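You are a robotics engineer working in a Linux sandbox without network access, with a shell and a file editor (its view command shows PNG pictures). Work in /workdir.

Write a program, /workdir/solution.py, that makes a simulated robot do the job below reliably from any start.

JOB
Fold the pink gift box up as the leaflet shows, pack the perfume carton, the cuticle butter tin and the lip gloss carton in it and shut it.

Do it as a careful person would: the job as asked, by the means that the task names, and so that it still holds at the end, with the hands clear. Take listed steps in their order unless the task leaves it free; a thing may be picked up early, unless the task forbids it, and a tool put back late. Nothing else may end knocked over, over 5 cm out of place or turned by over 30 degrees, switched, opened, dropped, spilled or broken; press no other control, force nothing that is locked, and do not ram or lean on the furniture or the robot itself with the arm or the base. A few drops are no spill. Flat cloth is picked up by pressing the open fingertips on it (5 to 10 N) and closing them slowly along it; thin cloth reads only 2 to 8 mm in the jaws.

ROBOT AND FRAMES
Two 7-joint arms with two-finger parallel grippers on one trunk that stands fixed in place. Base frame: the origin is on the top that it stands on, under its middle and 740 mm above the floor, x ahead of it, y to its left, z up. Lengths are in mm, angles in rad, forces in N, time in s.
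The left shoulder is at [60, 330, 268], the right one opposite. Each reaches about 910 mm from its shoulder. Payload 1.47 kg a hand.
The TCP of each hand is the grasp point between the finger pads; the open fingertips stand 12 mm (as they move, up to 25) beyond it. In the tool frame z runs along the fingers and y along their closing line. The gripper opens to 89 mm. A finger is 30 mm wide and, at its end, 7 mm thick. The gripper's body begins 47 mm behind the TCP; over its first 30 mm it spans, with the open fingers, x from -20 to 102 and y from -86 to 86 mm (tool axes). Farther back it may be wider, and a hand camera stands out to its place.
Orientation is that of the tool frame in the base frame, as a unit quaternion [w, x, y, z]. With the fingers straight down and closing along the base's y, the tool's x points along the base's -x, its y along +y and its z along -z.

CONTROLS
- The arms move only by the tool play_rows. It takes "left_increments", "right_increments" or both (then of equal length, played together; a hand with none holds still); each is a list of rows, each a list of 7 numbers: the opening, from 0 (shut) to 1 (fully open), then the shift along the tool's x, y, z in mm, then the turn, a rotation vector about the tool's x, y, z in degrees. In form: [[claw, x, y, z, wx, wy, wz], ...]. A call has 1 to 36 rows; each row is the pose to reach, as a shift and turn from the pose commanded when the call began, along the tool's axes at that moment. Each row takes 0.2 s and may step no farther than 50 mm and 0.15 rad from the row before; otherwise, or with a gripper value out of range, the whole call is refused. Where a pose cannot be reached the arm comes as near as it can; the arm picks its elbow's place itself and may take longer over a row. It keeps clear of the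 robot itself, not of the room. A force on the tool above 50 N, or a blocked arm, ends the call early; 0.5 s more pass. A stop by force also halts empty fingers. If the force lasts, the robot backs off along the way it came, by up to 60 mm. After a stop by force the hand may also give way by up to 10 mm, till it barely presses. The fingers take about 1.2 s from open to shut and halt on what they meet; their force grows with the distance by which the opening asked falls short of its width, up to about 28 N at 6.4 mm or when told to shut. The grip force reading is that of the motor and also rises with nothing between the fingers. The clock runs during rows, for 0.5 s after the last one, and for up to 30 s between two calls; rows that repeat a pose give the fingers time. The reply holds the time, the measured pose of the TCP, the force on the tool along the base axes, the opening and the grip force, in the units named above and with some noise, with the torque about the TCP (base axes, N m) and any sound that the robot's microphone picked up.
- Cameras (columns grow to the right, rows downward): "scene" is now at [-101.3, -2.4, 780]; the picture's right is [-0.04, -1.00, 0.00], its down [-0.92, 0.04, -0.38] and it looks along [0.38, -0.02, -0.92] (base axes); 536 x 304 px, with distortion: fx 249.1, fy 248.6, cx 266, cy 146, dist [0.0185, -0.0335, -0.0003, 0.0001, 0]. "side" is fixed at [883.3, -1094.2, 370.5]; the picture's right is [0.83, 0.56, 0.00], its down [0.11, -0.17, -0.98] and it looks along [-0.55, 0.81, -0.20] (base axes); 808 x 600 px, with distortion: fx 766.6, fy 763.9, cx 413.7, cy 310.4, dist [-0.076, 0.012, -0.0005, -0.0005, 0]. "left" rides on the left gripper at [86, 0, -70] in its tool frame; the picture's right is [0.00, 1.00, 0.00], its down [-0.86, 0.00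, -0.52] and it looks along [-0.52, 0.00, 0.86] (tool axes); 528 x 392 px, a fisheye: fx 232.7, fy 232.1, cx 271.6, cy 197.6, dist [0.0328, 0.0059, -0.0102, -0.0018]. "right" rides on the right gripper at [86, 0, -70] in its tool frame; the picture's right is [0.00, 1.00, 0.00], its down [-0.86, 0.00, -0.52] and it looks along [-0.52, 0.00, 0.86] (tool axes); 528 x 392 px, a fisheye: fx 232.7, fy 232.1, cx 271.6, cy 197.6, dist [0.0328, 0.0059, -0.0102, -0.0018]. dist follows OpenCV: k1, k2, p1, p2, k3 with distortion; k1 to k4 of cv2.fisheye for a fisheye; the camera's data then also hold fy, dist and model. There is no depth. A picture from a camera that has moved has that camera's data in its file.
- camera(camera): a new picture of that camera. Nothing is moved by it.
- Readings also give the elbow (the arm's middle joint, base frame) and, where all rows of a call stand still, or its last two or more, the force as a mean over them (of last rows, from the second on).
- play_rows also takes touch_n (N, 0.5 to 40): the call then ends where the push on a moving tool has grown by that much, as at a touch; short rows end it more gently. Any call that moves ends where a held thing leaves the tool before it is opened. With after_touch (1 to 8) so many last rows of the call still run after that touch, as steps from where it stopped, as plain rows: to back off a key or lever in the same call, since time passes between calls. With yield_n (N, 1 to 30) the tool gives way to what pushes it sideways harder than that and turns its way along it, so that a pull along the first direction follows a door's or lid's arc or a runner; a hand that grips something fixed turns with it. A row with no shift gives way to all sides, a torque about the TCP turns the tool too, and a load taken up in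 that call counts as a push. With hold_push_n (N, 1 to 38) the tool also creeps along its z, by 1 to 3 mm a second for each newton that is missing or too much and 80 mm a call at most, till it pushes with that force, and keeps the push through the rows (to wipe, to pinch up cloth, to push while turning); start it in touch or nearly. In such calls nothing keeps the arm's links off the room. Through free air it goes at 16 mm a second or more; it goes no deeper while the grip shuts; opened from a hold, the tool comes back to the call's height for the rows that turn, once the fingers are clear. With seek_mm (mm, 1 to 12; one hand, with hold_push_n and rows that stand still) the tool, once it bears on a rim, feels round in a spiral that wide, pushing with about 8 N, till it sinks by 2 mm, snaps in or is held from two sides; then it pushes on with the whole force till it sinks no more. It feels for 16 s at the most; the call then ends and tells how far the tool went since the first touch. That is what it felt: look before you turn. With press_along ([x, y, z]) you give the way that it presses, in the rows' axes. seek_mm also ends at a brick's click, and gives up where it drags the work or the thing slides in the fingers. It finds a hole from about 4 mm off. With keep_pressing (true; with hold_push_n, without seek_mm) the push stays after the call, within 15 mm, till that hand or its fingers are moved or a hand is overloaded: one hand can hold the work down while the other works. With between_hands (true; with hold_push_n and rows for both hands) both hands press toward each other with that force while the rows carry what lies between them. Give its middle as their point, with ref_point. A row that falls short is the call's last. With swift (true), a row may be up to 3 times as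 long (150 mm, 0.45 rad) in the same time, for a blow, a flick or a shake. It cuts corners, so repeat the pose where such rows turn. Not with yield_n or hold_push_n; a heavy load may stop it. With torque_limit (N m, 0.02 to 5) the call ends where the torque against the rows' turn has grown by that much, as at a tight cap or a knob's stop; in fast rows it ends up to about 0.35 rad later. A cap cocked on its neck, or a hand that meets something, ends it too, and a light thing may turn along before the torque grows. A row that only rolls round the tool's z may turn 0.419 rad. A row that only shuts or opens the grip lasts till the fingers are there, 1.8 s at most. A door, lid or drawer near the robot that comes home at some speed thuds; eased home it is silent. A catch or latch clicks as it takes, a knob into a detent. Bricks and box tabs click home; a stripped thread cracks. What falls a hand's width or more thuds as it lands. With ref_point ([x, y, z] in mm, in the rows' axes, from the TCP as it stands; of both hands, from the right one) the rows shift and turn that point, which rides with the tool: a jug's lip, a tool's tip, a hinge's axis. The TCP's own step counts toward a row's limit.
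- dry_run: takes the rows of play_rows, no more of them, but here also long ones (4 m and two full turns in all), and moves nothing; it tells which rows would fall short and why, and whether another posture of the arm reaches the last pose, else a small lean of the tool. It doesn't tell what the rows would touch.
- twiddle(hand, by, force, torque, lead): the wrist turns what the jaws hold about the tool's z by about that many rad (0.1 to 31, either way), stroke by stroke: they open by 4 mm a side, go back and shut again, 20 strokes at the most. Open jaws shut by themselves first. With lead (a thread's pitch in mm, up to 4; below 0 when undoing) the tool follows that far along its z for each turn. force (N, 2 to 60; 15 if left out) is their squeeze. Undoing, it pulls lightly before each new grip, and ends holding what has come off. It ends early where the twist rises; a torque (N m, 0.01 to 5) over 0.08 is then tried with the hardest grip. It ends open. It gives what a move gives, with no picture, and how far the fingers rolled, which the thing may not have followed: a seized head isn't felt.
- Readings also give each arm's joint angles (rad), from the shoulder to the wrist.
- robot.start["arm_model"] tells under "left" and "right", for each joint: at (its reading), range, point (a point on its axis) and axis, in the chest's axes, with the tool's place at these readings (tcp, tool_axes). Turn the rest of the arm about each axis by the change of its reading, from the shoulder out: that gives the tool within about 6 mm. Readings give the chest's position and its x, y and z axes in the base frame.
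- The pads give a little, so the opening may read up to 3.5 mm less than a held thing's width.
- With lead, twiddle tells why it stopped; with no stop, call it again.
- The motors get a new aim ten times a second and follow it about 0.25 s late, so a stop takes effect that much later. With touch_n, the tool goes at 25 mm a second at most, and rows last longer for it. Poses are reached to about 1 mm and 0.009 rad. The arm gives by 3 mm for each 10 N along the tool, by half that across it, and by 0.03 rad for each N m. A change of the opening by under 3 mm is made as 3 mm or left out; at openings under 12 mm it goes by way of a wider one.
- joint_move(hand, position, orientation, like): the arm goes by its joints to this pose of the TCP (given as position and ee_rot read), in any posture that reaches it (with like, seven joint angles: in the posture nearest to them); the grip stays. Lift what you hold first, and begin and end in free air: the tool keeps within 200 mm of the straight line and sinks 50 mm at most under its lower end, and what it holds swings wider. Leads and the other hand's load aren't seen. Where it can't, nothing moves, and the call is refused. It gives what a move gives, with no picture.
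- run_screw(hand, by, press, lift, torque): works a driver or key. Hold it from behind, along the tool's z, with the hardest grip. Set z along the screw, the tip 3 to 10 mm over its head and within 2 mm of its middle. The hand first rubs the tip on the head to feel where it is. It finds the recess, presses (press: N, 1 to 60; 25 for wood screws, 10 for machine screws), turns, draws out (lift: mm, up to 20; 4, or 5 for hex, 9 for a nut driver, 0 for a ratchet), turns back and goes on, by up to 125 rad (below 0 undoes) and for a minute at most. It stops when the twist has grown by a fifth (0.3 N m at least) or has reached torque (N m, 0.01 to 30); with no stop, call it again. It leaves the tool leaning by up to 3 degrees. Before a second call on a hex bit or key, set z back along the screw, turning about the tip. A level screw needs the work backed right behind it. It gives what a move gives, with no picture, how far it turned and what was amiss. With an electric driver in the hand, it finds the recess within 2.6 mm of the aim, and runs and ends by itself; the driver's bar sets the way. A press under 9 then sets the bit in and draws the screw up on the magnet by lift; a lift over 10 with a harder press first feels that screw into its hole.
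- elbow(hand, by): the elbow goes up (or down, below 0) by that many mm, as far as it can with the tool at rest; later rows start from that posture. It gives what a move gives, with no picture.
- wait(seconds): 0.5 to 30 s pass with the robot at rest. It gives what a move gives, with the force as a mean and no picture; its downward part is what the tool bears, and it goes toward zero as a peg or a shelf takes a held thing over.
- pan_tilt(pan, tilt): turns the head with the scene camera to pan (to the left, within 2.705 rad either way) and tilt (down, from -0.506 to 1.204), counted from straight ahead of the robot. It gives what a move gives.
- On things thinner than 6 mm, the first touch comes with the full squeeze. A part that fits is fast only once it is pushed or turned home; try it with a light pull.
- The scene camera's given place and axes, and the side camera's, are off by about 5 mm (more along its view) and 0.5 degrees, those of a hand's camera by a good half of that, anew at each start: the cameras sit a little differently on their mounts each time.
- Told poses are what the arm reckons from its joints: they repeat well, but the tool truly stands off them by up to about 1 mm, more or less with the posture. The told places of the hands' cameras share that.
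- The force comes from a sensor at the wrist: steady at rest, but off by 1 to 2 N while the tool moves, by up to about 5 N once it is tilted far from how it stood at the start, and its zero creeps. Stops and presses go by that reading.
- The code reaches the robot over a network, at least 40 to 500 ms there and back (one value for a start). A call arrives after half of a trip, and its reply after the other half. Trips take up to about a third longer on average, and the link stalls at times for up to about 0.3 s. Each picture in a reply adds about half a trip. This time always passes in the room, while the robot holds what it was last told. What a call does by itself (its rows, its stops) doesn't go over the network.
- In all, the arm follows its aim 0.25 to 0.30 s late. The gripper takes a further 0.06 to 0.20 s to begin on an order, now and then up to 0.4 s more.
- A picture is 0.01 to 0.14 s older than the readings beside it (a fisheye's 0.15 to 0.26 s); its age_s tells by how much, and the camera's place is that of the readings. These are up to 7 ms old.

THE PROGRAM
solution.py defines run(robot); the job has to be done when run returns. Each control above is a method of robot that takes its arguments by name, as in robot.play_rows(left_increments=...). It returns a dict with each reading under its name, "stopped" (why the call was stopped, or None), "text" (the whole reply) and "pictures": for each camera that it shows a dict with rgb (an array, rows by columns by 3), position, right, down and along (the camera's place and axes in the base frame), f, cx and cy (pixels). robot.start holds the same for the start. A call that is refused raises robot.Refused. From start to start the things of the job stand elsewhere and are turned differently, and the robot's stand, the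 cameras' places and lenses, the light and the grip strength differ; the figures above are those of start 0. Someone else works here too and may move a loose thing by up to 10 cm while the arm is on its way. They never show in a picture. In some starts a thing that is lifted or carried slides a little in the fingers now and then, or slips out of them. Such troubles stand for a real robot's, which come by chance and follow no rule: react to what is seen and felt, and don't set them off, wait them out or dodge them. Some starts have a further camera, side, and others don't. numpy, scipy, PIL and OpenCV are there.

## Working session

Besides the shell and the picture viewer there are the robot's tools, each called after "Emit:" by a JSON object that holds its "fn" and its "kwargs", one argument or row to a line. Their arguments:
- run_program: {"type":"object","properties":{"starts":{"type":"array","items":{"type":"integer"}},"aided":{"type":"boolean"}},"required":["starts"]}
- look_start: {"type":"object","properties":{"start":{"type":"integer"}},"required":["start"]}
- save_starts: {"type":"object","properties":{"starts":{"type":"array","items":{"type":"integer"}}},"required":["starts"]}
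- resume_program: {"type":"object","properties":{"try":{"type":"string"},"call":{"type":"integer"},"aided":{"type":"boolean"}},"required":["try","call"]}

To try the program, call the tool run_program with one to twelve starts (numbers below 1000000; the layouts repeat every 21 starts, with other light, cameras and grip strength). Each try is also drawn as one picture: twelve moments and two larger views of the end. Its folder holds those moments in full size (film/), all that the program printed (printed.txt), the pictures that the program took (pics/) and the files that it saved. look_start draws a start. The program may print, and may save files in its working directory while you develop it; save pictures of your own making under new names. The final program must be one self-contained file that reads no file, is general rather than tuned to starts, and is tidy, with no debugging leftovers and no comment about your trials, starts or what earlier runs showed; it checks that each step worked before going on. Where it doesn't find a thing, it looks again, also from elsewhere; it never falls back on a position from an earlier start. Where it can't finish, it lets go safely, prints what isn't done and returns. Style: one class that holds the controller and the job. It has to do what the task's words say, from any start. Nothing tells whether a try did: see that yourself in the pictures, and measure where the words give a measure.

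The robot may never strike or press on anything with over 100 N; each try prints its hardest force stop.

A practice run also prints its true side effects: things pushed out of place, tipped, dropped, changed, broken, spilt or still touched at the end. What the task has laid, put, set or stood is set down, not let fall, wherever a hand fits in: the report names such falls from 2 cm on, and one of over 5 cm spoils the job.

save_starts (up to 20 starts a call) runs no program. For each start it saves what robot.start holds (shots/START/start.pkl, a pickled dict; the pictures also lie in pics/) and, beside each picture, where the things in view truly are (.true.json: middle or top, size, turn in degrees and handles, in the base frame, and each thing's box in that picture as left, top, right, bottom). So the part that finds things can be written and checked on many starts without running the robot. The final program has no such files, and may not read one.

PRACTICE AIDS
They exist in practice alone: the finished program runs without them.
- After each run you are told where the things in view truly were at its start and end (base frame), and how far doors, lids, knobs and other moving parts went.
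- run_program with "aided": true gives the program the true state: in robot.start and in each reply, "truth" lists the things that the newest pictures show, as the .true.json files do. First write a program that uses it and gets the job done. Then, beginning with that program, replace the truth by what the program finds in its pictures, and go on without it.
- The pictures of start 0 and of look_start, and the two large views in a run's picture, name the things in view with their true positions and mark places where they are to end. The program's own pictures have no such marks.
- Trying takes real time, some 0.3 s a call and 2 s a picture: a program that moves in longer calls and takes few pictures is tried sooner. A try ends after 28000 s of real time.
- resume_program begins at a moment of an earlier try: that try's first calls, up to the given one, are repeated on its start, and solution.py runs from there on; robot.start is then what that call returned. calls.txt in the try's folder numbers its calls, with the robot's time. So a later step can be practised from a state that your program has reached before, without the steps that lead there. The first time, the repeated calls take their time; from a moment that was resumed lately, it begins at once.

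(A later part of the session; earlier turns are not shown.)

```bash
cd /workdir && wc src/*.py job.py && cat build.py && cat solution.py && grep -n "def " src/*.py
```

```text
   235   1564   9959 src/a_base.py
   193   1397   9751 src/a_bb_vision.py
    27    290   1880 src/a_c_class.py
   154    839   7806 src/b_move.py
   332   2686  21795 src/c_plan.py
   325   2401  20716 src/d_see.py
   707   4742  40700 src/e_job.py
  1973  13919 112607 job.py
  3946  27838 225214 total
import glob
open('/workdir/job.py','w').write(''.join(open(f).read() for f in sorted(glob.glob('/workdir/src/*.py'))).rstrip()+'\n')
import sys; sys.path.insert(0,'/workdir')
from aid import *
@main(Aided)
def run(d):
    whole(d)
src/a_base.py:69:def _panels():
src/a_base.py:71:    def span(u, v0, v1):
src/a_base.py:108:def dot(a, b):
src/a_base.py:112:def cross(a, b):
src/a_base.py:117:def unit(v):
src/a_base.py:122:def wrap(angle):
src/a_base.py:126:def heading(v):
src/a_base.py:130:def cos(angle):
src/a_base.py:134:def sin(angle):
src/a_base.py:138:def turn(axis, angle):
src/a_base.py:144:def shortfall(value, wanted, scale):
src/a_base.py:149:def risk(gap, wanted):
src/a_base.py:154:def crowding(room, enough=np.inf):
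src/a_base.py:160:def nearness(places, others, distance, angle):
src/a_base.py:166:def aim(camera, lean=(0, 0)):
src/a_base.py:174:def reach(opening):
src/a_base.py:179:def tip_at(point, R, opening=0., x=0., y=0.):
src/a_base.py:184:def shifted(pose, by):
src/a_base.py:188:def backed(pose, distance):
src/a_base.py:193:def placed(pose, place):
src/a_base.py:200:def spread(points, place):
src/a_base.py:206:def slid(places, spot, shift, twist):
src/a_base.py:212:def panel_frames(folds):
src/a_base.py:225:def box_points(folds):
src/a_bb_vision.py:1:def ramp(value, low, high):
src/a_bb_vision.py:5:def blur(image, width):
src/a_bb_vision.py:9:def colours(rgb):
src/a_bb_vision.py:36:def project(view, points):
src/a_bb_vision.py:50:def sample(image, pixels):
src/a_bb_vision.py:55:def rectangle(length, width, corner=0.):
src/a_bb_vision.py:62:def grid(xs, ys, z=0.):
src/a_bb_vision.py:66:def solid(outlines, thickness, spacing):
src/a_bb_vision.py:79:def rim(shape, frames):
src/a_bb_vision.py:84:def covers(shape, frames, eye, rays, length=np.inf):
src/a_bb_vision.py:96:def contour(shape, frames, eye):
src/a_bb_vision.py:111:def hidden(eye, points, balls):
src/a_bb_vision.py:119:def framed(view, column, row):
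src/a_bb_vision.py:126:def in_sight(view, points):
src/a_bb_vision.py:131:def find_edges(view, colour, points, across, span):
src/a_bb_vision.py:138:    def mean(profile, first, last):
src/a_bb_vision.py:148:def search(views, marks, centre, distance, yaws, cell):
src/a_bb_vision.py:172:def box_frames(state):
src/a_bb_vision.py:179:def lying(height=0., slope=0.):
src/a_bb_vision.py:184:def present_shape(present):
src/a_c_class.py:2:    def __init__(self, robot):
src/b_move.py:3:    def measured(self, hand):
src/b_move.py:8:    def force(self, hand):
src/b_move.py:11:    def call(self, control, **arguments):
src/b_move.py:22:    def wait(self, seconds):
src/b_move.py:25:    def move(self, hand, *poses, step=40., rest=0, **options):
src/b_move.py:44:    def play(self, hand, rows, options):
src/b_move.py:66:    def settle(self, hand):
src/b_move.py:70:    def grip(self, hand, opening):
src/b_move.py:73:    def follow(self, hand, poses, **options):
src/b_move.py:79:    def touch(self, hand, way, force=2.5):
src/b_move.py:84:    def give(self, hand):
src/b_move.py:90:    def load(self, hand, wanted, zero):
src/b_move.py:98:    def press(self, hand, force):
src/b_move.py:106:    def withdraw(self, hand, distance=75.):
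src/b_move.py:112:    def travel(self, hand, pose, then=(), cargo=()):
src/b_move.py:133:    def square_up(self, hand):
src/b_move.py:144:    def fly(self, hand, route, cost):
src/c_plan.py:4:    def posture(hand, pose):
src/c_plan.py:47:    def arm(self, hand):
src/c_plan.py:51:    def gap(a, b):
src/c_plan.py:61:    def arm_gap(self, a, b):
src/c_plan.py:66:    def local(points, place):
src/c_plan.py:70:    def off_edges(self, points):
src/c_plan.py:73:    def off_walls(self, points):
src/c_plan.py:78:    def off_leaflet(self, points, place):
src/c_plan.py:84:    def off_tray(self, points):
src/c_plan.py:89:    def clearances(self, hand, balls):
src/c_plan.py:98:    def arm_cost(self, hand, pose, tray=True):
src/c_plan.py:103:    def box_cost(self, points, places):
src/c_plan.py:116:    def card(self, radius, places=None):
src/c_plan.py:125:    def stack(poses):
src/c_plan.py:129:    def route(self, hand, target, other=None, rounds=35):
src/c_plan.py:146:        def poses_along(ways):
src/c_plan.py:152:        def costs_of(ways):
src/c_plan.py:179:    def stand_aside(self, hand, needed, wanted, shun=None):
src/c_plan.py:201:    def rate(self, ways, shapes, places, limit=np.inf):
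src/c_plan.py:238:    def stroke_cost(self, hand, poses):
src/c_plan.py:242:    def dangers(self):
src/c_plan.py:248:    def wall_grips(self):
src/c_plan.py:257:    def carry_plan(self, ways, shapes):
src/c_plan.py:274:        def next_slide(limit):
src/c_plan.py:291:    def slide_plan(self, ways, shapes):
src/c_plan.py:296:        def read(table, places):
src/c_plan.py:302:        def efforts(places, spots, shift, twist, danger):
src/c_plan.py:323:        def next_stroke(limit):
src/d_see.py:3:    def mounted(self, view, mounts):
src/d_see.py:11:    def blinds(camera, arms):
src/d_see.py:15:    def view(self, camera, picture=None):
src/d_see.py:22:    def slopes(shape, frames, state):
src/d_see.py:27:    def unhidden(self, view, points):
src/d_see.py:31:    def sight_lines(self, view, shape, frames, slopes):
src/d_see.py:42:    def fit(self, views, shape, frames, colour, state, doubt, expected=None):
src/d_see.py:69:    def viewpoints(self, hand, centre):
src/d_see.py:80:    def best_view(self, shape, frames, state, covariance, wanted, taken):
src/d_see.py:110:    def scan_creases(self, views, state, expected, doubt):
src/d_see.py:122:        def merit(trial):
src/d_see.py:132:    def box_state(self):
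src/d_see.py:135:    def expect(self, changes):
src/d_see.py:141:    def play_in(self, crease):
src/d_see.py:146:    def look(self, within=.7, calibrate=False):
src/d_see.py:157:        def attempt(pictures, anew):
src/d_see.py:185:    def find_table(self, views):
src/d_see.py:195:    def find_leaflet(self, views):
src/d_see.py:199:        def drawings(maps):
src/d_see.py:210:    def locate_leaflet(self):
src/d_see.py:223:    def find_tray(self, views):
src/d_see.py:225:        def colourful(maps):
src/d_see.py:237:    def find_room(self, views):
src/d_see.py:241:    def search_box(self, views, centre, distance, yaws):
src/d_see.py:242:        def pink(maps):
src/d_see.py:251:    def sight(self, name, view, centre, distance, share=.5):
src/d_see.py:266:        def shown(points):
src/d_see.py:289:    def locate(self, name):
src/d_see.py:304:    def survey(self):
src/e_job.py:4:    def at_edge(hinge, out, radius, angle, lag=0., lean=0., kink=0.):
src/e_job.py:13:    def behind(self, panel, spot, R, folds):
src/e_job.py:19:    def prepare(self, ways, shapes=()):
src/e_job.py:38:    def carry(self, number, path):
src/e_job.py:52:    def drag(self, spots, shift, twist):
src/e_job.py:77:    def slide_leaflet(self, target):
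src/e_job.py:111:    def confirm(self, hand):
src/e_job.py:121:    def take_places(self, hand, start, hold, force=0):
src/e_job.py:140:    def take_wall(self, hand, hold):
src/e_job.py:146:    def approach(self, hand, pose, *creases):
src/e_job.py:152:    def let_up(self, hand):
src/e_job.py:159:    def lift_edge(self, hand, hinge, out, radius, top, push):
src/e_job.py:180:    def fold_front(self):
src/e_job.py:201:    def lift_tuck(self):
src/e_job.py:213:    def fold_back(self):
src/e_job.py:242:    def far_holds(side):
src/e_job.py:246:    def fold_ear(self, side, wall):
src/e_job.py:266:    def lift_side(self, side):
src/e_job.py:278:    def tip_lid_back(self):
src/e_job.py:295:    def over_side(side, u, z, lean, opening=0.):
src/e_job.py:300:    def caging(self, side):
src/e_job.py:302:        def along(outer, lean, opening, depth=22):
src/e_job.py:311:    def raising(self, side, outer):
src/e_job.py:321:    def rolling(self, side, outer):
src/e_job.py:329:    def ear_hold(self, side):
src/e_job.py:334:    def clamp(self, hand, side):
src/e_job.py:336:        def pads():
src/e_job.py:339:        def place():
src/e_job.py:345:    def square_walls(self, hand, side, hold):
src/e_job.py:366:    def roll_side(self, side):
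src/e_job.py:430:    def lock(self, side):
src/e_job.py:438:    def grasp(present, pitch, tilt=0):
src/e_job.py:442:    def way_in(self, present, pitch, side):
src/e_job.py:451:    def pick_plan(self, name, hand, pitch):
src/e_job.py:468:    def pick_up(self, name, hand, grip, then):
src/e_job.py:488:    def check_grip(self, hand):
src/e_job.py:493:    def set_down(self, hand):
src/e_job.py:501:    def pack(self, name):
src/e_job.py:520:    def lies_within(self, name, margin):
src/e_job.py:525:    def crease_tuck(self):
src/e_job.py:545:    def fold_wing(self, side):
src/e_job.py:564:    def shut_lid(self):
src/e_job.py:594:    def press_lid(self):
src/e_job.py:609:    def let_go(self):
src/e_job.py:626:    def ensure(self, what, done, step, *arguments):
src/e_job.py:643:    def bend(self, what, crease, angle, step, *arguments):
src/e_job.py:646:    def stand_leaflet(self, what, place):
src/e_job.py:649:    def make_room(self):
src/e_job.py:658:    def tidy_up(self):
src/e_job.py:662:    def fold_tray(self):
src/e_job.py:674:    def pack_presents(self):
src/e_job.py:675:        def packed(name):
src/e_job.py:684:    def fold_lid(self):
src/e_job.py:692:    def work(self):
src/e_job.py:706:def run(robot):
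```

```bash
cd /workdir && cat src/a_base.py src/a_c_class.py
```

```text
"""Folds the pink gift box, packs the three presents and shuts the lid.

Box frame: u runs along the floor's long side, v from the front wall to the lid, z up. Lengths are in mm and
angles in degrees. Every step is a set of hand poses in that frame; a planner picks the hands and the place on
the table where the step can be done, and the box is looked at before and after it.
"""
import contextlib
import functools
import itertools
import re
from collections import Counter, namedtuple

import cv2
import numpy as np
from scipy.linalg import block_diag
from scipy.ndimage import grey_erosion, map_coordinates
from scipy.spatial.transform import Rotation

Pose = namedtuple('Pose', 'p R o')  # TCP position, tool axes, opening
Solid = namedtuple('Solid', 'thickness points outs plates')
Fit = namedtuple('Fit', 'state mounts covariance share latest count')  # shares of the outline in sight that were found

X, Y, Z = np.eye(3)
HANDS = ('left', 'right')
CAMERAS = (*HANDS, 'scene')
OTHER = {'left': 'right', 'right': 'left'}
SHOULDER = {'left': np.array([60., 330, 268]), 'right': np.array([60., -330, 268])}
WORKPLACE = np.array([350., 0, 20])  # the middle of the area in which both hands work well
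UPPER_ARM, FOREARM, WRIST_BACK, WRIST_ASIDE = 297.7, 351.2, 247., 76.
OPEN = 88.7
CARD = 3.
INSIDE = np.array([86., 53, 63])  # half the length and width of the room in the box, and its height
LEAFLET, SLOPE = (420., 305.5), 60.2  # width and length of the leaning board, and its slope
TABLE, TRAY = (1220., 810.), (240., 130.)
EDGE_NOISE, MODEL_NOISE = 1.3, 1.2  # how far a seen edge may be off, in pixels, and a reckoned one, in mm

# The presents: their size and their way into the box. Each station of that way has the present's u and v, its height
# over the floor, its tilt toward the box's middle and its twist.
Present = namedtuple('Present', 'length width height way')
PRESENTS = {
    'perfume carton': Present(70, 36, 18, ((-24, 0, 80, 8, 0), (-26, 2, 14, 12, 0), (-30, 6, 4, 14, 0), (-52, 10, 3, 15, 0))),
    'cuticle butter tin': Present(47, 47, 17, ((17, 6, 80, 3, 0), (18, 14, 14, 3, 0), (18, 16, 4, 3, 0), (3, 22, 3, 0, 0))),
    'lip gloss carton': Present(95, 20, 17, ((14, -4, 80, 4, 45), (14, -4, 29, 4, 45), (36, 0, 29, 10, 0), (54, 0, 26, 14, 0),
                                             (54, 2, 4, 14, 0), (55, 9, 3, 14, 0))),
}

# Spots where open fingertips press on the flat blank to drag it, and to twist it (on small panels, which turn
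# easily), and the share of the fingertips' way and turn that the blank follows.
DRAG_SPOTS = np.array([(0, 0, 0), (0, 85, 0), (0, 160, 0)], float)
TWIST_SPOTS = np.array([(u, v, 0) for u in (114, -114) for v in (130, 42, -42)], float)
DRAG_SHARE, TWIST_SHARE = .65, .34

# Places (x, y, yaw) of the box that the planner tries, and the cost from which it takes them all to be equally bad.
STEPS, LATTICE, CEILING = np.array([20., 20, 15]), (36, 51), 12.
PLACES = np.indices((*LATTICE, 24)).reshape(3, -1).T * STEPS + [-60, -500, 0]

# Balls (x, y, z, radius) round the camera post, and round the room that an arm takes up over its own foot.
POST = np.array([(0, 0, 25, 52), (28, 0, 55, 48), (60, 0, 100, 32), (0, 0, 100, 40), (-85, 0, 100, 40)]
                + [(15 - .23 * z, 0, z, 30) for z in range(160, 800, 55)], float)
COLUMN = {hand: np.array([(*SHOULDER[hand][:2], z, 62 if z < 200 else 100) for z in range(30, 600, 70)])
          for hand in HANDS}

# The least and the ample clearance of an arm, each with the shortfall that costs 1: to the walls, the leaflet, the
# post, its own foot, the other arm's foot and the tray, and on its way also to the table, the box, the other hand and its arm.
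CLEARANCES = np.array([(14, 3, 55, 45), (30, 15, 90, 90), (25, 11, 75, 75), (45, 10, 75, 75), (30, 15, 90, 90), (15, 8, 0, 90),
                       (45, 10, 0, 90), (25, 10, 0, 90), (30, 10, 70, 75), (55, 10, 95, 75)], float)


def _panels():
    """Panels of the blank, parents first: name -> (parent, point on the crease, way out from it, outline)."""
    def span(u, v0, v1):
        return [(-u, v0), (u, v0), (u, v1), (-u, v1)]
    panels = {
        'floor': (None, (0, 0), (0, 0), span(93.3, -54, 54)),
        'front': ('floor', (0, -54), (0, -1), span(90, -117, -54)),
        'back': ('floor', (0, 54), (0, 1), span(90, 54, 117)),
        'lid': ('back', (0, 117), (0, 1), span(82, 117, 221.4)),
        'tuck': ('lid', (0, 221.4), (0, 1), span(82, 221.4, 278)),
    }
    ear = [(90, 57), (139, 57), (139, 98), (120, 113), (90, 113)]
    sides = {
        'front ear': ('front', 90, [(u, -v) for u, v in ear]),
        'back ear': ('back', 90, ear),
        'outer': ('floor', 93.3, [(93.3, -54), (156.3, -54), (156.3, 54), (93.3, 54)]),
        'top': ('outer', 156.3, [(156.3, -51), (163.3, -51), (163.3, 51), (156.3, 51)]),
        'inner': ('top', 163.3, [(163.3, -51), (225, -48), (225, 48), (163.3, 51)]),
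        'wing': ('lid', 82, [(82, 120), (103, 128), (124, 148), (139, 175), (139, 198), (82, 217)]),
    }
    for side in (1, -1):
        for name, (parent, crease, outline) in sides.items():
            parent = (parent, side) if parent in sides else parent
            panels[name, side] = (parent, (side * crease, 0), (side, 0), [(side * u, v) for u, v in outline])
    return panels


PANELS = _panels()
CREASES = list(PANELS)[1:]


class Failed(Exception):
    """The job cannot go on."""


class Blocked(Exception):
    """A move did not get where it was meant to."""


def dot(a, b):
    return np.einsum('...i,...i', a, b)


def cross(a, b):
    a, b = np.asarray(a), np.asarray(b)
    return a.take((1, 2, 0), -1) * b.take((2, 0, 1), -1) - a.take((2, 0, 1), -1) * b.take((1, 2, 0), -1)


def unit(v):
    v = np.asarray(v, float)
    return v / np.sqrt(dot(v, v) + 1e-18)[..., None]


def wrap(angle):
    return (angle + 180) % 360 - 180


def heading(v):
    return np.degrees(np.arctan2(v[..., 1], v[..., 0]))


def cos(angle):
    return np.cos(np.radians(angle))


def sin(angle):
    return np.sin(np.radians(angle))


def turn(axis, angle):
    """Matrix that turns about an axis, for one angle or for many."""
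    skew, angle = cross(np.eye(3), unit(axis)), np.asarray(angle)[..., None, None]
    return np.eye(3) + sin(angle) * skew + (1 - cos(angle)) * skew @ skew


def shortfall(value, wanted, scale):
    """Cost that grows as a clearance falls below what is wanted."""
    return (np.maximum(np.subtract(wanted, value), 0) / scale) ** 2


def risk(gap, wanted):
    """Cost of a gap: slight where it is ample, and steep below what is wanted."""
    return shortfall(gap, wanted, wanted / 2) + shortfall(gap, 3 * wanted, 3 * wanted)


def crowding(room, enough=np.inf):
    """Cost of the clearances in CLEARANCES' order. None needs to be more than `enough`."""
    least, steep, ample, gentle = CLEARANCES[:room.shape[-1]].T
    return (shortfall(room, np.minimum(least, enough), steep) + shortfall(room, np.minimum(ample, enough), gentle)).sum(-1)


def nearness(places, others, distance, angle):
    """For each place, about how many of the others lie within a distance and an angle of it."""
    apart = places[:, None] - np.reshape(others, (-1, 3))
    return np.exp(-np.sum((apart[..., :2] / distance) ** 2, -1) - (wrap(apart[..., 2]) / angle) ** 2).sum(1)


def aim(camera, lean=(0, 0)):
    """Axes of a tool that points down with its camera toward `camera`, its rear end leaning toward u and v."""
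    z = -unit([np.tan(np.radians(lean[0])), np.tan(np.radians(lean[1])), 1])
    x = np.array([camera[0], camera[1], 0.])
    x = unit(x - z * (x @ z))
    return np.column_stack([x, cross(z, x), z])


def reach(opening):
    """How far the fingertips stand beyond the TCP."""
    return np.sqrt(55 ** 2 - (opening / 2 - 8.9) ** 2) - 29.7


def tip_at(point, R, opening=0., x=0., y=0.):
    """Pose that brings the spot (x, y) of the fingertips' plane to `point`."""
    return Pose(np.asarray(point, float) - R @ [x, y, reach(opening)], R, opening)


def shifted(pose, by):
    return pose._replace(p=pose.p + by)


def backed(pose, distance):
    """A pose drawn back along its fingers."""
    return shifted(pose, -pose.R[..., 2] * distance)


def placed(pose, place):
    """A pose of the box frame in the base frame, for one place (x, y, yaw) of the box or for many."""
    place = np.asarray(place, float)
    B = turn(Z, place[..., 2])
    return Pose(B @ pose.p + place * [1, 1, 0], B @ pose.R, pose.o)


def spread(points, place):
    """Points of the box frame in the base frame, for one place of the box or for many."""
    place = np.asarray(place, float)
    return points @ np.swapaxes(turn(Z, place[..., 2]), -1, -2) + (place * [1, 1, 0])[..., None, :]


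def slid(places, spot, shift, twist):
    """Places of the box after it has been shifted, and twisted about one of its spots."""
    twisted = places + Z * twist
    return twisted + shift + (spread(spot[None], places) - spread(spot[None], twisted))[..., 0, :]


def panel_frames(folds):
    """Turn and shift that take each panel from the flat blank to its place at these crease angles."""
    frames = {None: (np.eye(3), np.zeros(3))}
    for name, (parent, crease, out, _) in PANELS.items():
        R, t = frames[parent]
        angle = folds.get(name, 0)
        if angle:
            hinge, fold = np.array([*crease, CARD / 2]), turn(cross([*out, 0], Z), angle)
            R, t = R @ fold, t + R @ (hinge - fold @ hinge)
        frames[name] = (R, t)
    return frames


def box_points(folds):
    """Corners, edge middles and middles of all panels."""
    points = []
    for name, (R, t) in panel_frames(folds).items():
        if name:
            corners = np.array([(u, v, CARD / 2) for u, v in PANELS[name][3]])
            points.append(np.vstack([corners, (corners + np.roll(corners, 1, 0)) / 2, corners.mean(0)]) @ R.T + t)
    points = np.vstack(points)
    return points[np.unique(np.round(points / 18), axis=0, return_index=True)[1]]


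class Packer:
    def __init__(self, robot):
        self.robot = robot
        self.reading = robot.start
        self.goal = {hand: self.measured(hand) for hand in HANDS}
        self.busy = set()  # hands that hold something
        self.folds = dict.fromkeys(PANELS, 0.)
        self.place = self.table = self.leaflet = self.tray = None
        self.way_home = []  # places through which the leaflet goes back to where it stood, once it has been moved
        self.reserved = []  # places of the leaflet that the box has to keep off
        self.presents, self.hints = {}, {}  # name -> where it has been seen, and where it should be once it has been handled
        self.picked = None  # the hand that has a present, and the pose in which it took it
        self.packing_sides = (1, -1)
        self.creased, self.locked = set(), set()  # sides whose ridge has been bent, and whose tabs are home
        self.clicks = 0
        self.anchor = None  # tells the box's place from the pose of a hand that has clamped it
        self.shunned = []  # places of the box where the present step has gone wrong
        self.tried = Counter()  # how often in that step a hand or a grip has been tried in vain
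        self.caution = 0  # further room to leave round the arms, once one of them has brushed something
        self.doubts = {}  # crease -> by how much its angle may be off until the next look
        self.mounts = np.zeros(6 * len(CAMERAS))  # shift and turn of each camera on its mount
        self.mount_doubt = np.diag(np.repeat([3, .4, 3, .4, 6, .6], 3) ** 2)
        self.lenses = {}  # each hand's camera in the frame of its tool
        for hand in HANDS:
            view, tool = self.view(hand, robot.start['pictures'][hand]), self.goal[hand]
            self.lenses[hand] = {**view, 'position': (view['told'] - tool.p) @ tool.R, 'axes': tool.R.T @ view['axes']}
```

```bash
cd /workdir && cat src/e_job.py | sed -n 1,260p
```

```text
    # ---- Ways of touching the card

    @staticmethod
    def at_edge(hinge, out, radius, angle, lag=0., lean=0., kink=0.):
        """Shut fingers with their narrow side behind a flap's edge, and their tips `lag` past that edge."""
        out = np.array([*out, 0.])
        edge = np.array([*hinge, CARD / 2]) + radius * (out * cos(angle) + Z * sin(angle))
        slope = min(lean, 90 - angle - kink)
        point = edge - lag * (out * sin(slope) + Z * cos(slope)) + (out * sin(angle) - Z * cos(angle)) * CARD / 2
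        point[2] = max(point[2], 2.5 + 30 * sin(lean))
        return tip_at(point, aim(out, out * lean), x=-15)

    def behind(self, panel, spot, R, folds):
        """Shut fingers against the outer face of a panel, at a spot (u, v) of the flat blank."""
        turned, shift = panel_frames({**self.folds, **folds})[panel]
        normal = np.clip(-4 * R.T @ turned[:, 2], -1, 1)
        return tip_at(turned @ [*spot, 0] + shift, R, x=-15 * normal[0], y=-11 * normal[1])

    def prepare(self, ways, shapes=()):
        """Bring the box to a place where one of the ways can be done. Returns that way and the working hand."""
        flat, planner = self.folds['front'] < 60, None
        for attempt in range(30 if flat else 6):
            (cost,), (choice,) = self.rate(ways, shapes, self.place[None])
            self.note('plan', cost, choice[1], self.place, choice[0].get('tag'))
            limit = cost - .6 - attempt * (.05 if flat else .4)
            if limit < .2:
                return choice
            planner = planner or (self.slide_plan if flat else self.carry_plan)(ways, shapes)
            move = planner(limit)
            if move is None:
                break
            move()
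            self.look()
        if move or cost > CEILING:
            raise Blocked('the box does not come to a place where the hands can work on it')
        return choice

    def carry(self, number, path):
        """Slide the box along a path of places in one of the grips on its front wall."""
        hand, hold = self.wall_grips[0][number]
        poses = [placed(hold, place) for place in path]
        self.tried.update([hand, number])
        self.travel(hand, backed(poses[0], 50), [*poses, backed(poses[-1], 50)], self.card(0, path[::2]))
        self.tried.subtract([hand, number])
        self.confirm(hand)
        self.take_wall(hand, hold)
        self.move(hand, *(placed(hold._replace(o=0), place) for place in path[1:]), step=20, rest=1)
        self.place = path[-1]
        self.grip(hand, hold.o)
        self.withdraw(hand, 50)

    def drag(self, spots, shift, twist):
        """Press the open fingertips on one of the spots of the flat blank, and shift or twist it. It lags behind."""
        parts, options = np.linspace(0, 1, 5), []
        for hand, spot, roll in itertools.product(HANDS, spots, range(0, 360, 180 if twist else 45)):
            ways, turns = ((parts - (1 - share) / 2) / share for share in (DRAG_SHARE, TWIST_SHARE))
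            places = spread(spot[None], self.place) + np.outer(ways, shift) + np.outer(self.place[2] + roll + turns * twist, Z)
            poses = placed(tip_at(Z * CARD, aim(X), OPEN), places)
            cost = max(self.stroke_cost(hand, backed(poses, height)) for height in (0, 60))
            cost += shortfall(self.off_edges(poses.p).min(), 60, 15) + 2 * self.tried[hand]
            cost += np.linalg.norm(poses.p[0] - self.goal[hand].p) / 2000 + (1 - poses.R[0, :, 0] @ self.goal[hand].R[:, 0]) / 10
            options.append((cost, hand, spot, [Pose(p, R, OPEN) for p, R in zip(poses.p, poses.R)]))
        options = sorted(options, key=lambda option: option[0])
        cost, hand, spot, poses = min((option for option in options[:5] if option[0] < options[0][0] + 3),
                                      key=lambda option: option[0] + self.route(option[1], backed(option[3][0], 60), None, 2)[1] / 2)
        self.note('plan', 'drag', cost, hand, spot, shift, twist)
        self.tried[hand] += 1
        self.travel(hand, shifted(poses[0], Z * 60), poses)
        self.tried[hand] -= 1
        self.move(hand, shifted(poses[0], Z * 10), rest=1)
        self.touch(hand, -Z * 18)
        self.move(hand, self.goal[hand], rest=3, hold_push_n=10)
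        self.place = slid(self.place, spot, shift, twist)
        self.move(hand, *(shifted(pose, self.goal[hand].p - poses[0].p) for pose in poses[1:]), step=7, hold_push_n=10)
        self.withdraw(hand, 150 if self.arm_cost(hand, backed(self.goal[hand], 150))[0] < cost + 1 else 60)

    def slide_leaflet(self, target):
        """Grip the leaflet by its top edge and take it to another place, just off the table."""
        path, options = np.linspace(self.leaflet, target, 7), []
        for hand, along, camera, lean in itertools.product(HANDS, range(-150, 151, 50), (X, -X), (-15, 0, 15)):
            tip = turn(X, SLOPE) @ [along, LEAFLET[1] - 38, -1]
            grip = tip_at(tip, turn(X, SLOPE - 90) @ aim(camera, (lean, 0)))._replace(o=OPEN)
            cost = self.stroke_cost(hand, placed(shifted(grip, Z * 90), path)) + (along / 150) ** 2 + (lean / 30) ** 2
            options.append((cost, hand, grip))
        cost, hand, grip = min(options, key=lambda option: option[0])
        self.note('plan', 'leaflet', cost, hand, grip.p, grip.R[:, 0], target)
        if cost > CEILING:
            raise Blocked('the leaflet is out of reach')
        poses = [placed(grip, place) for place in path]
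        outline = np.vstack([rim(BOARD, lying(0, SLOPE)(place))[::4] for place in path])
        self.travel(hand, shifted(poses[0], Z * 90), poses, np.c_[outline, np.zeros(len(outline))])
        zero = self.force(hand)
        self.busy.add(hand)
        if self.move(hand, poses[0], step=12, touch_n=3):
            raise Blocked('the fingers did not come down over the leaflet')
        self.move(hand, *(poses[0]._replace(o=opening) for opening in np.linspace(40, 0, 9)), rest=2)
        self.note('gripped', self.measured(hand).o, self.force(hand) - zero)
        if not .5 < self.measured(hand).o < 10:
            raise Blocked('the leaflet is not between the fingers')
        if self.move(hand, *(shifted(pose, Z * 6)._replace(o=0) for pose in poses), step=5, touch_n=12):
            raise Blocked('something is in the way of the leaflet')
        self.leaflet = target
        self.note('slid', self.measured(hand).o, self.force(hand) - zero)
        self.move(hand, poses[-1]._replace(o=0), step=2, rest=2)
        self.note('stood', self.measured(hand).o, self.force(hand) - zero)
        self.grip(hand, OPEN)
        self.move(hand, shifted(poses[-1], Z * 90), step=20, rest=1)
        self.settle(hand)
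        self.busy.discard(hand)

    def confirm(self, hand):
        """Check from where a hand is that nobody has moved the box since the last look."""
        state = self.box_state()
        fit = self.fit([self.view(hand)], BLANK, box_frames, 'pink', state, np.r_[3, 3, 1.5, np.full(len(CREASES), 1.5)])
        self.note('confirm', hand, fit)
        moved = fit.count > 30 and (fit.share < .3 or np.linalg.norm((fit.state - state)[:3] * [1, 1, 2]) > 7)
        if moved and self.tried['alarm'] < 2:  # After two looks that found it in place, this one picture is the one at fault.
            self.tried['alarm'] += 1
            raise Blocked('the box is not where it was')

    def take_places(self, hand, start, hold, force=0):
        """Bring one hand to where its work starts. The other one presses on the box with `force`, or else grips it."""
        holder = OTHER[hand]
        above = {hand: placed(start, self.place), holder: placed(backed(hold, 75), self.place)}
        first = max(HANDS, key=lambda h: self.route(h, above[h], above[OTHER[h]], 0)[1] + .5 * (h == holder))
        self.travel(first, above[first], [placed(hold, self.place)] * (first == holder))
        self.busy.add(first)
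        if first == hand:
            self.travel(holder, above[holder])
        self.confirm(holder)
        if force:
            self.follow(holder, [backed(shifted(hold, Z * 14), 20), shifted(hold, Z * 14)], rest=1)
            self.press(holder, force)
        else:
            self.take_wall(holder, hold)
        if first == holder:
            self.travel(hand, above[hand])
        self.busy.discard(hand)

    def take_wall(self, hand, hold):
        self.follow(hand, [backed(hold, 42)])
        self.approach(hand, hold, 'front', 'back')
        self.grip(hand, 0)
        self.busy.add(hand)

    def approach(self, hand, pose, *creases):
        """Go to a pose of the box frame. Nothing is in the way unless one of these creases is not at its angle."""
        if self.follow(hand, [pose], step=12, touch_n=7):
            self.expect(dict.fromkeys(creases, (None, 25)))
            raise Blocked(f'something is in the way of the {hand} hand')

    def let_up(self, hand):
        self.anchor = None
        if self.reading[hand + '_gripper_force'] > 15 and self.measured(hand).o > 1:
            self.grip(hand, 34)
        self.settle(hand)
        self.withdraw(hand)

    def lift_edge(self, hand, hinge, out, radius, top, push):
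        """Raise a flat flap by friction: push on its edge and swing the fingertip up round its crease.

        Returns whether the flap is still felt at the top of the swing.
        """
        outward = turn(Z, self.place[2]) @ [*out, 0]
        self.follow(hand, [shifted(self.at_edge(hinge, out, radius + 7, 0), Z * 3)], rest=2)
        zero = self.force(hand)
        self.touch(hand, -Z * 12, 2)
        level, give = self.goal[hand], self.give(hand)
        wanted = outward * (push + 1) + Z * 3
        self.move(hand, shifted(level, -outward * 7 - Z * .5), shifted(level, -outward * 7 - .7 * give @ wanted),
                  step=5, rest=1)
        self.load(hand, wanted, zero)
        start = shifted(self.goal[hand], give @ (Z * 3 + outward * push))
        rays = [outward * cos(angle) + Z * sin(angle) for angle in np.linspace(0, top, 7)[1:]]
        self.move(hand, *(shifted(start, (ray - outward) * radius - give @ ray * push) for ray in rays), rest=2)
        return (self.force(hand) - zero) @ outward > 2.5

    # ---- The steps of the leaflet

    def fold_front(self):
        ways = []
        for side, camera in itertools.product((1, -1), (X, -X)):
            sweep = [self.at_edge((-side * 30, -54), -Y[:2], 61, angle, 15) for angle in range(14, 151, 8)]
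            flick = self.at_edge((side * 50, -54), -Y[:2], 70, 0)
            ways.append(dict(side=side, sweep=sweep, work=[flick, sweep[0], sweep[9], sweep[-1]], tag=(side, camera),
                             hold=tip_at((side * 58, 22, CARD), aim(camera, (side * 22, 8)))))
        way, hand = self.prepare(ways, [{'front': 90}])
        self.take_places(hand, shifted(way['work'][0], Z * 50), way['hold'], 25)
        flat = self.folds['front'] < 10
        self.expect({'front': (86, 10), **{('front ear', side): (-8, 8) for side in (1, -1)}})
        if flat and not self.lift_edge(hand, (way['side'] * 50, -54), -Y[:2], 63, 42, 11):
            raise Blocked('the front wall slipped off the fingertip')
        clear = shifted(self.at_edge((way['side'] * 50, -54), -Y[:2], 78, 0), Z * 3)
        sweep = way['sweep']
        self.follow(hand, [shifted(clear, Z * 35), clear, clear, shifted(sweep[0], -Y * 14), *sweep], rest=1)
        self.note('pushed')
        self.wait(8)
        self.follow(hand, [*sweep[:8:-1], shifted(sweep[9], -Y * 25), shifted(sweep[9], -Y * 25 + Z * 50)])
        self.let_up(OTHER[hand])

    def lift_tuck(self):
        ways = [dict(u=u, work=[self.at_edge((u, 221.4), Y[:2], 63, angle) for angle in (0, 50)], tag=(u, camera, lean),
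                     hold=tip_at((u, 168, CARD), aim(camera, (lean, -18))))
                for u in (-45, 45) for camera in (X, -X, -Y) for lean in (-15, 15)]
        way, hand = self.prepare(ways)
        self.take_places(hand, shifted(way['work'][0], Z * 50), way['hold'], 25)
        self.expect({'tuck': (24, 10)})
        self.lift_edge(hand, (way['u'], 221.4), Y[:2], 56.6, 52, 11)
        self.wait(3)
        self.follow(hand, [shifted(way['work'][1], Y * 35), shifted(way['work'][1], Y * 35 + Z * 30)])
        self.let_up(OTHER[hand])

    def fold_back(self):
        """Swing the back wall up by the tuck flap's edge, then push it on over by the lid."""
        ways = []
        for side, u, (spot, lean) in itertools.product((1, -1), (0, 55), ((155, 25), (203, 6))):
            hinge = (side * u, 54)
            up = [self.at_edge(hinge, Y[:2], 218, angle, 16, np.interp(angle, (20, 70), (25, 0)), 22)
                  for angle in range(6, 115, 6)]
            over = [self.at_edge(hinge, Y[:2], np.interp(angle, (90, 125, 144), (167, 135, 120)), angle, 28,
                                 np.interp(angle, (55, 105), (25, 0))) for angle in range(42, 145, 6)]
            ways.append(dict(work=[shifted(up[0], Y * 16), *up, *over], up=up, over=over, tag=(side, u, spot),
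                             hold=tip_at((side * spot, 0, CARD), aim(side * X, (side * lean, 0)), OPEN)))
        way, hand = self.prepare(ways, [{'back': 45}, {'back': 90}, {'back': 135}])
        up, over = way['up'], way['over']
        self.take_places(hand, shifted(way['work'][0], Z * 50), way['hold'], 22)
        low = self.folds['back'] < 50
        self.expect({'back': (80, 10), 'lid': (0, 8), 'tuck': (None, 8),
                     **{(part, side): (None, 6) for part in ('back ear', 'wing') for side in (1, -1)}})
        if low:
            self.follow(hand, [way['work'][0]] * 4 + [up[0], *up], step=25)  # It pauses, so as not to cut the corner.
            self.note('up')
            self.wait(5)
            self.follow(hand, [*up[:7:-1], shifted(up[7], Y * 15)], step=25)
        self.follow(hand, over, step=25)
        self.note('over')
        self.wait(8)
        self.follow(hand, [*over[:4:-1], shifted(over[5], Y * 20 + Z * 10), shifted(over[5], Y * 20 + Z * 90)], step=25)
        self.let_up(OTHER[hand])

    @staticmethod
    def far_holds(side):
        """Grips on the front wall, away from one side."""
        return [tip_at((-side * 50, -54, 34), aim(-side * X, (-side * lean, 0)), 34.) for lean in (5, 17)]

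    def fold_ear(self, side, wall):
        """Turn an ear in, past square, so that it springs back to nearly square. `wall` is -1 in front, 1 behind."""
        ear = ('back ear' if wall > 0 else 'front ear', side)
        R = aim((side, -.36), (side * 42, -24)) if wall > 0 else aim(side * X, (side * 20, 0))
        sweep = [self.behind(ear, (side * 123, wall * (86 if wall > 0 else 80)), R, {ear: angle})
                 for angle in np.linspace(self.folds[ear] - 27, 144, 13)]
        sweep[0] = shifted(sweep[0], [side * 6, 8 * (wall > 0), 0])
        entry = shifted(sweep[0], [side * 45, 0, 30])
        back = [pose for pose in sweep[::-1] if side * (pose.p + pose.R[:, 2] * 25)[0] < 118][:6]
        way, hand = self.prepare([dict(work=[entry, *sweep], hold=hold) for hold in self.far_holds(side)])
        self.take_places(hand, entry, way['hold'])
        self.approach(hand, sweep[0], ear)
        self.expect({ear: (82, 10), PANELS[ear][0]: (None, 6), **({('wing', side): (None, 8), 'lid': (None, 4)} if wall > 0 else {})})
        self.follow(hand, sweep[1:], step=20)
        self.note('ear')
```

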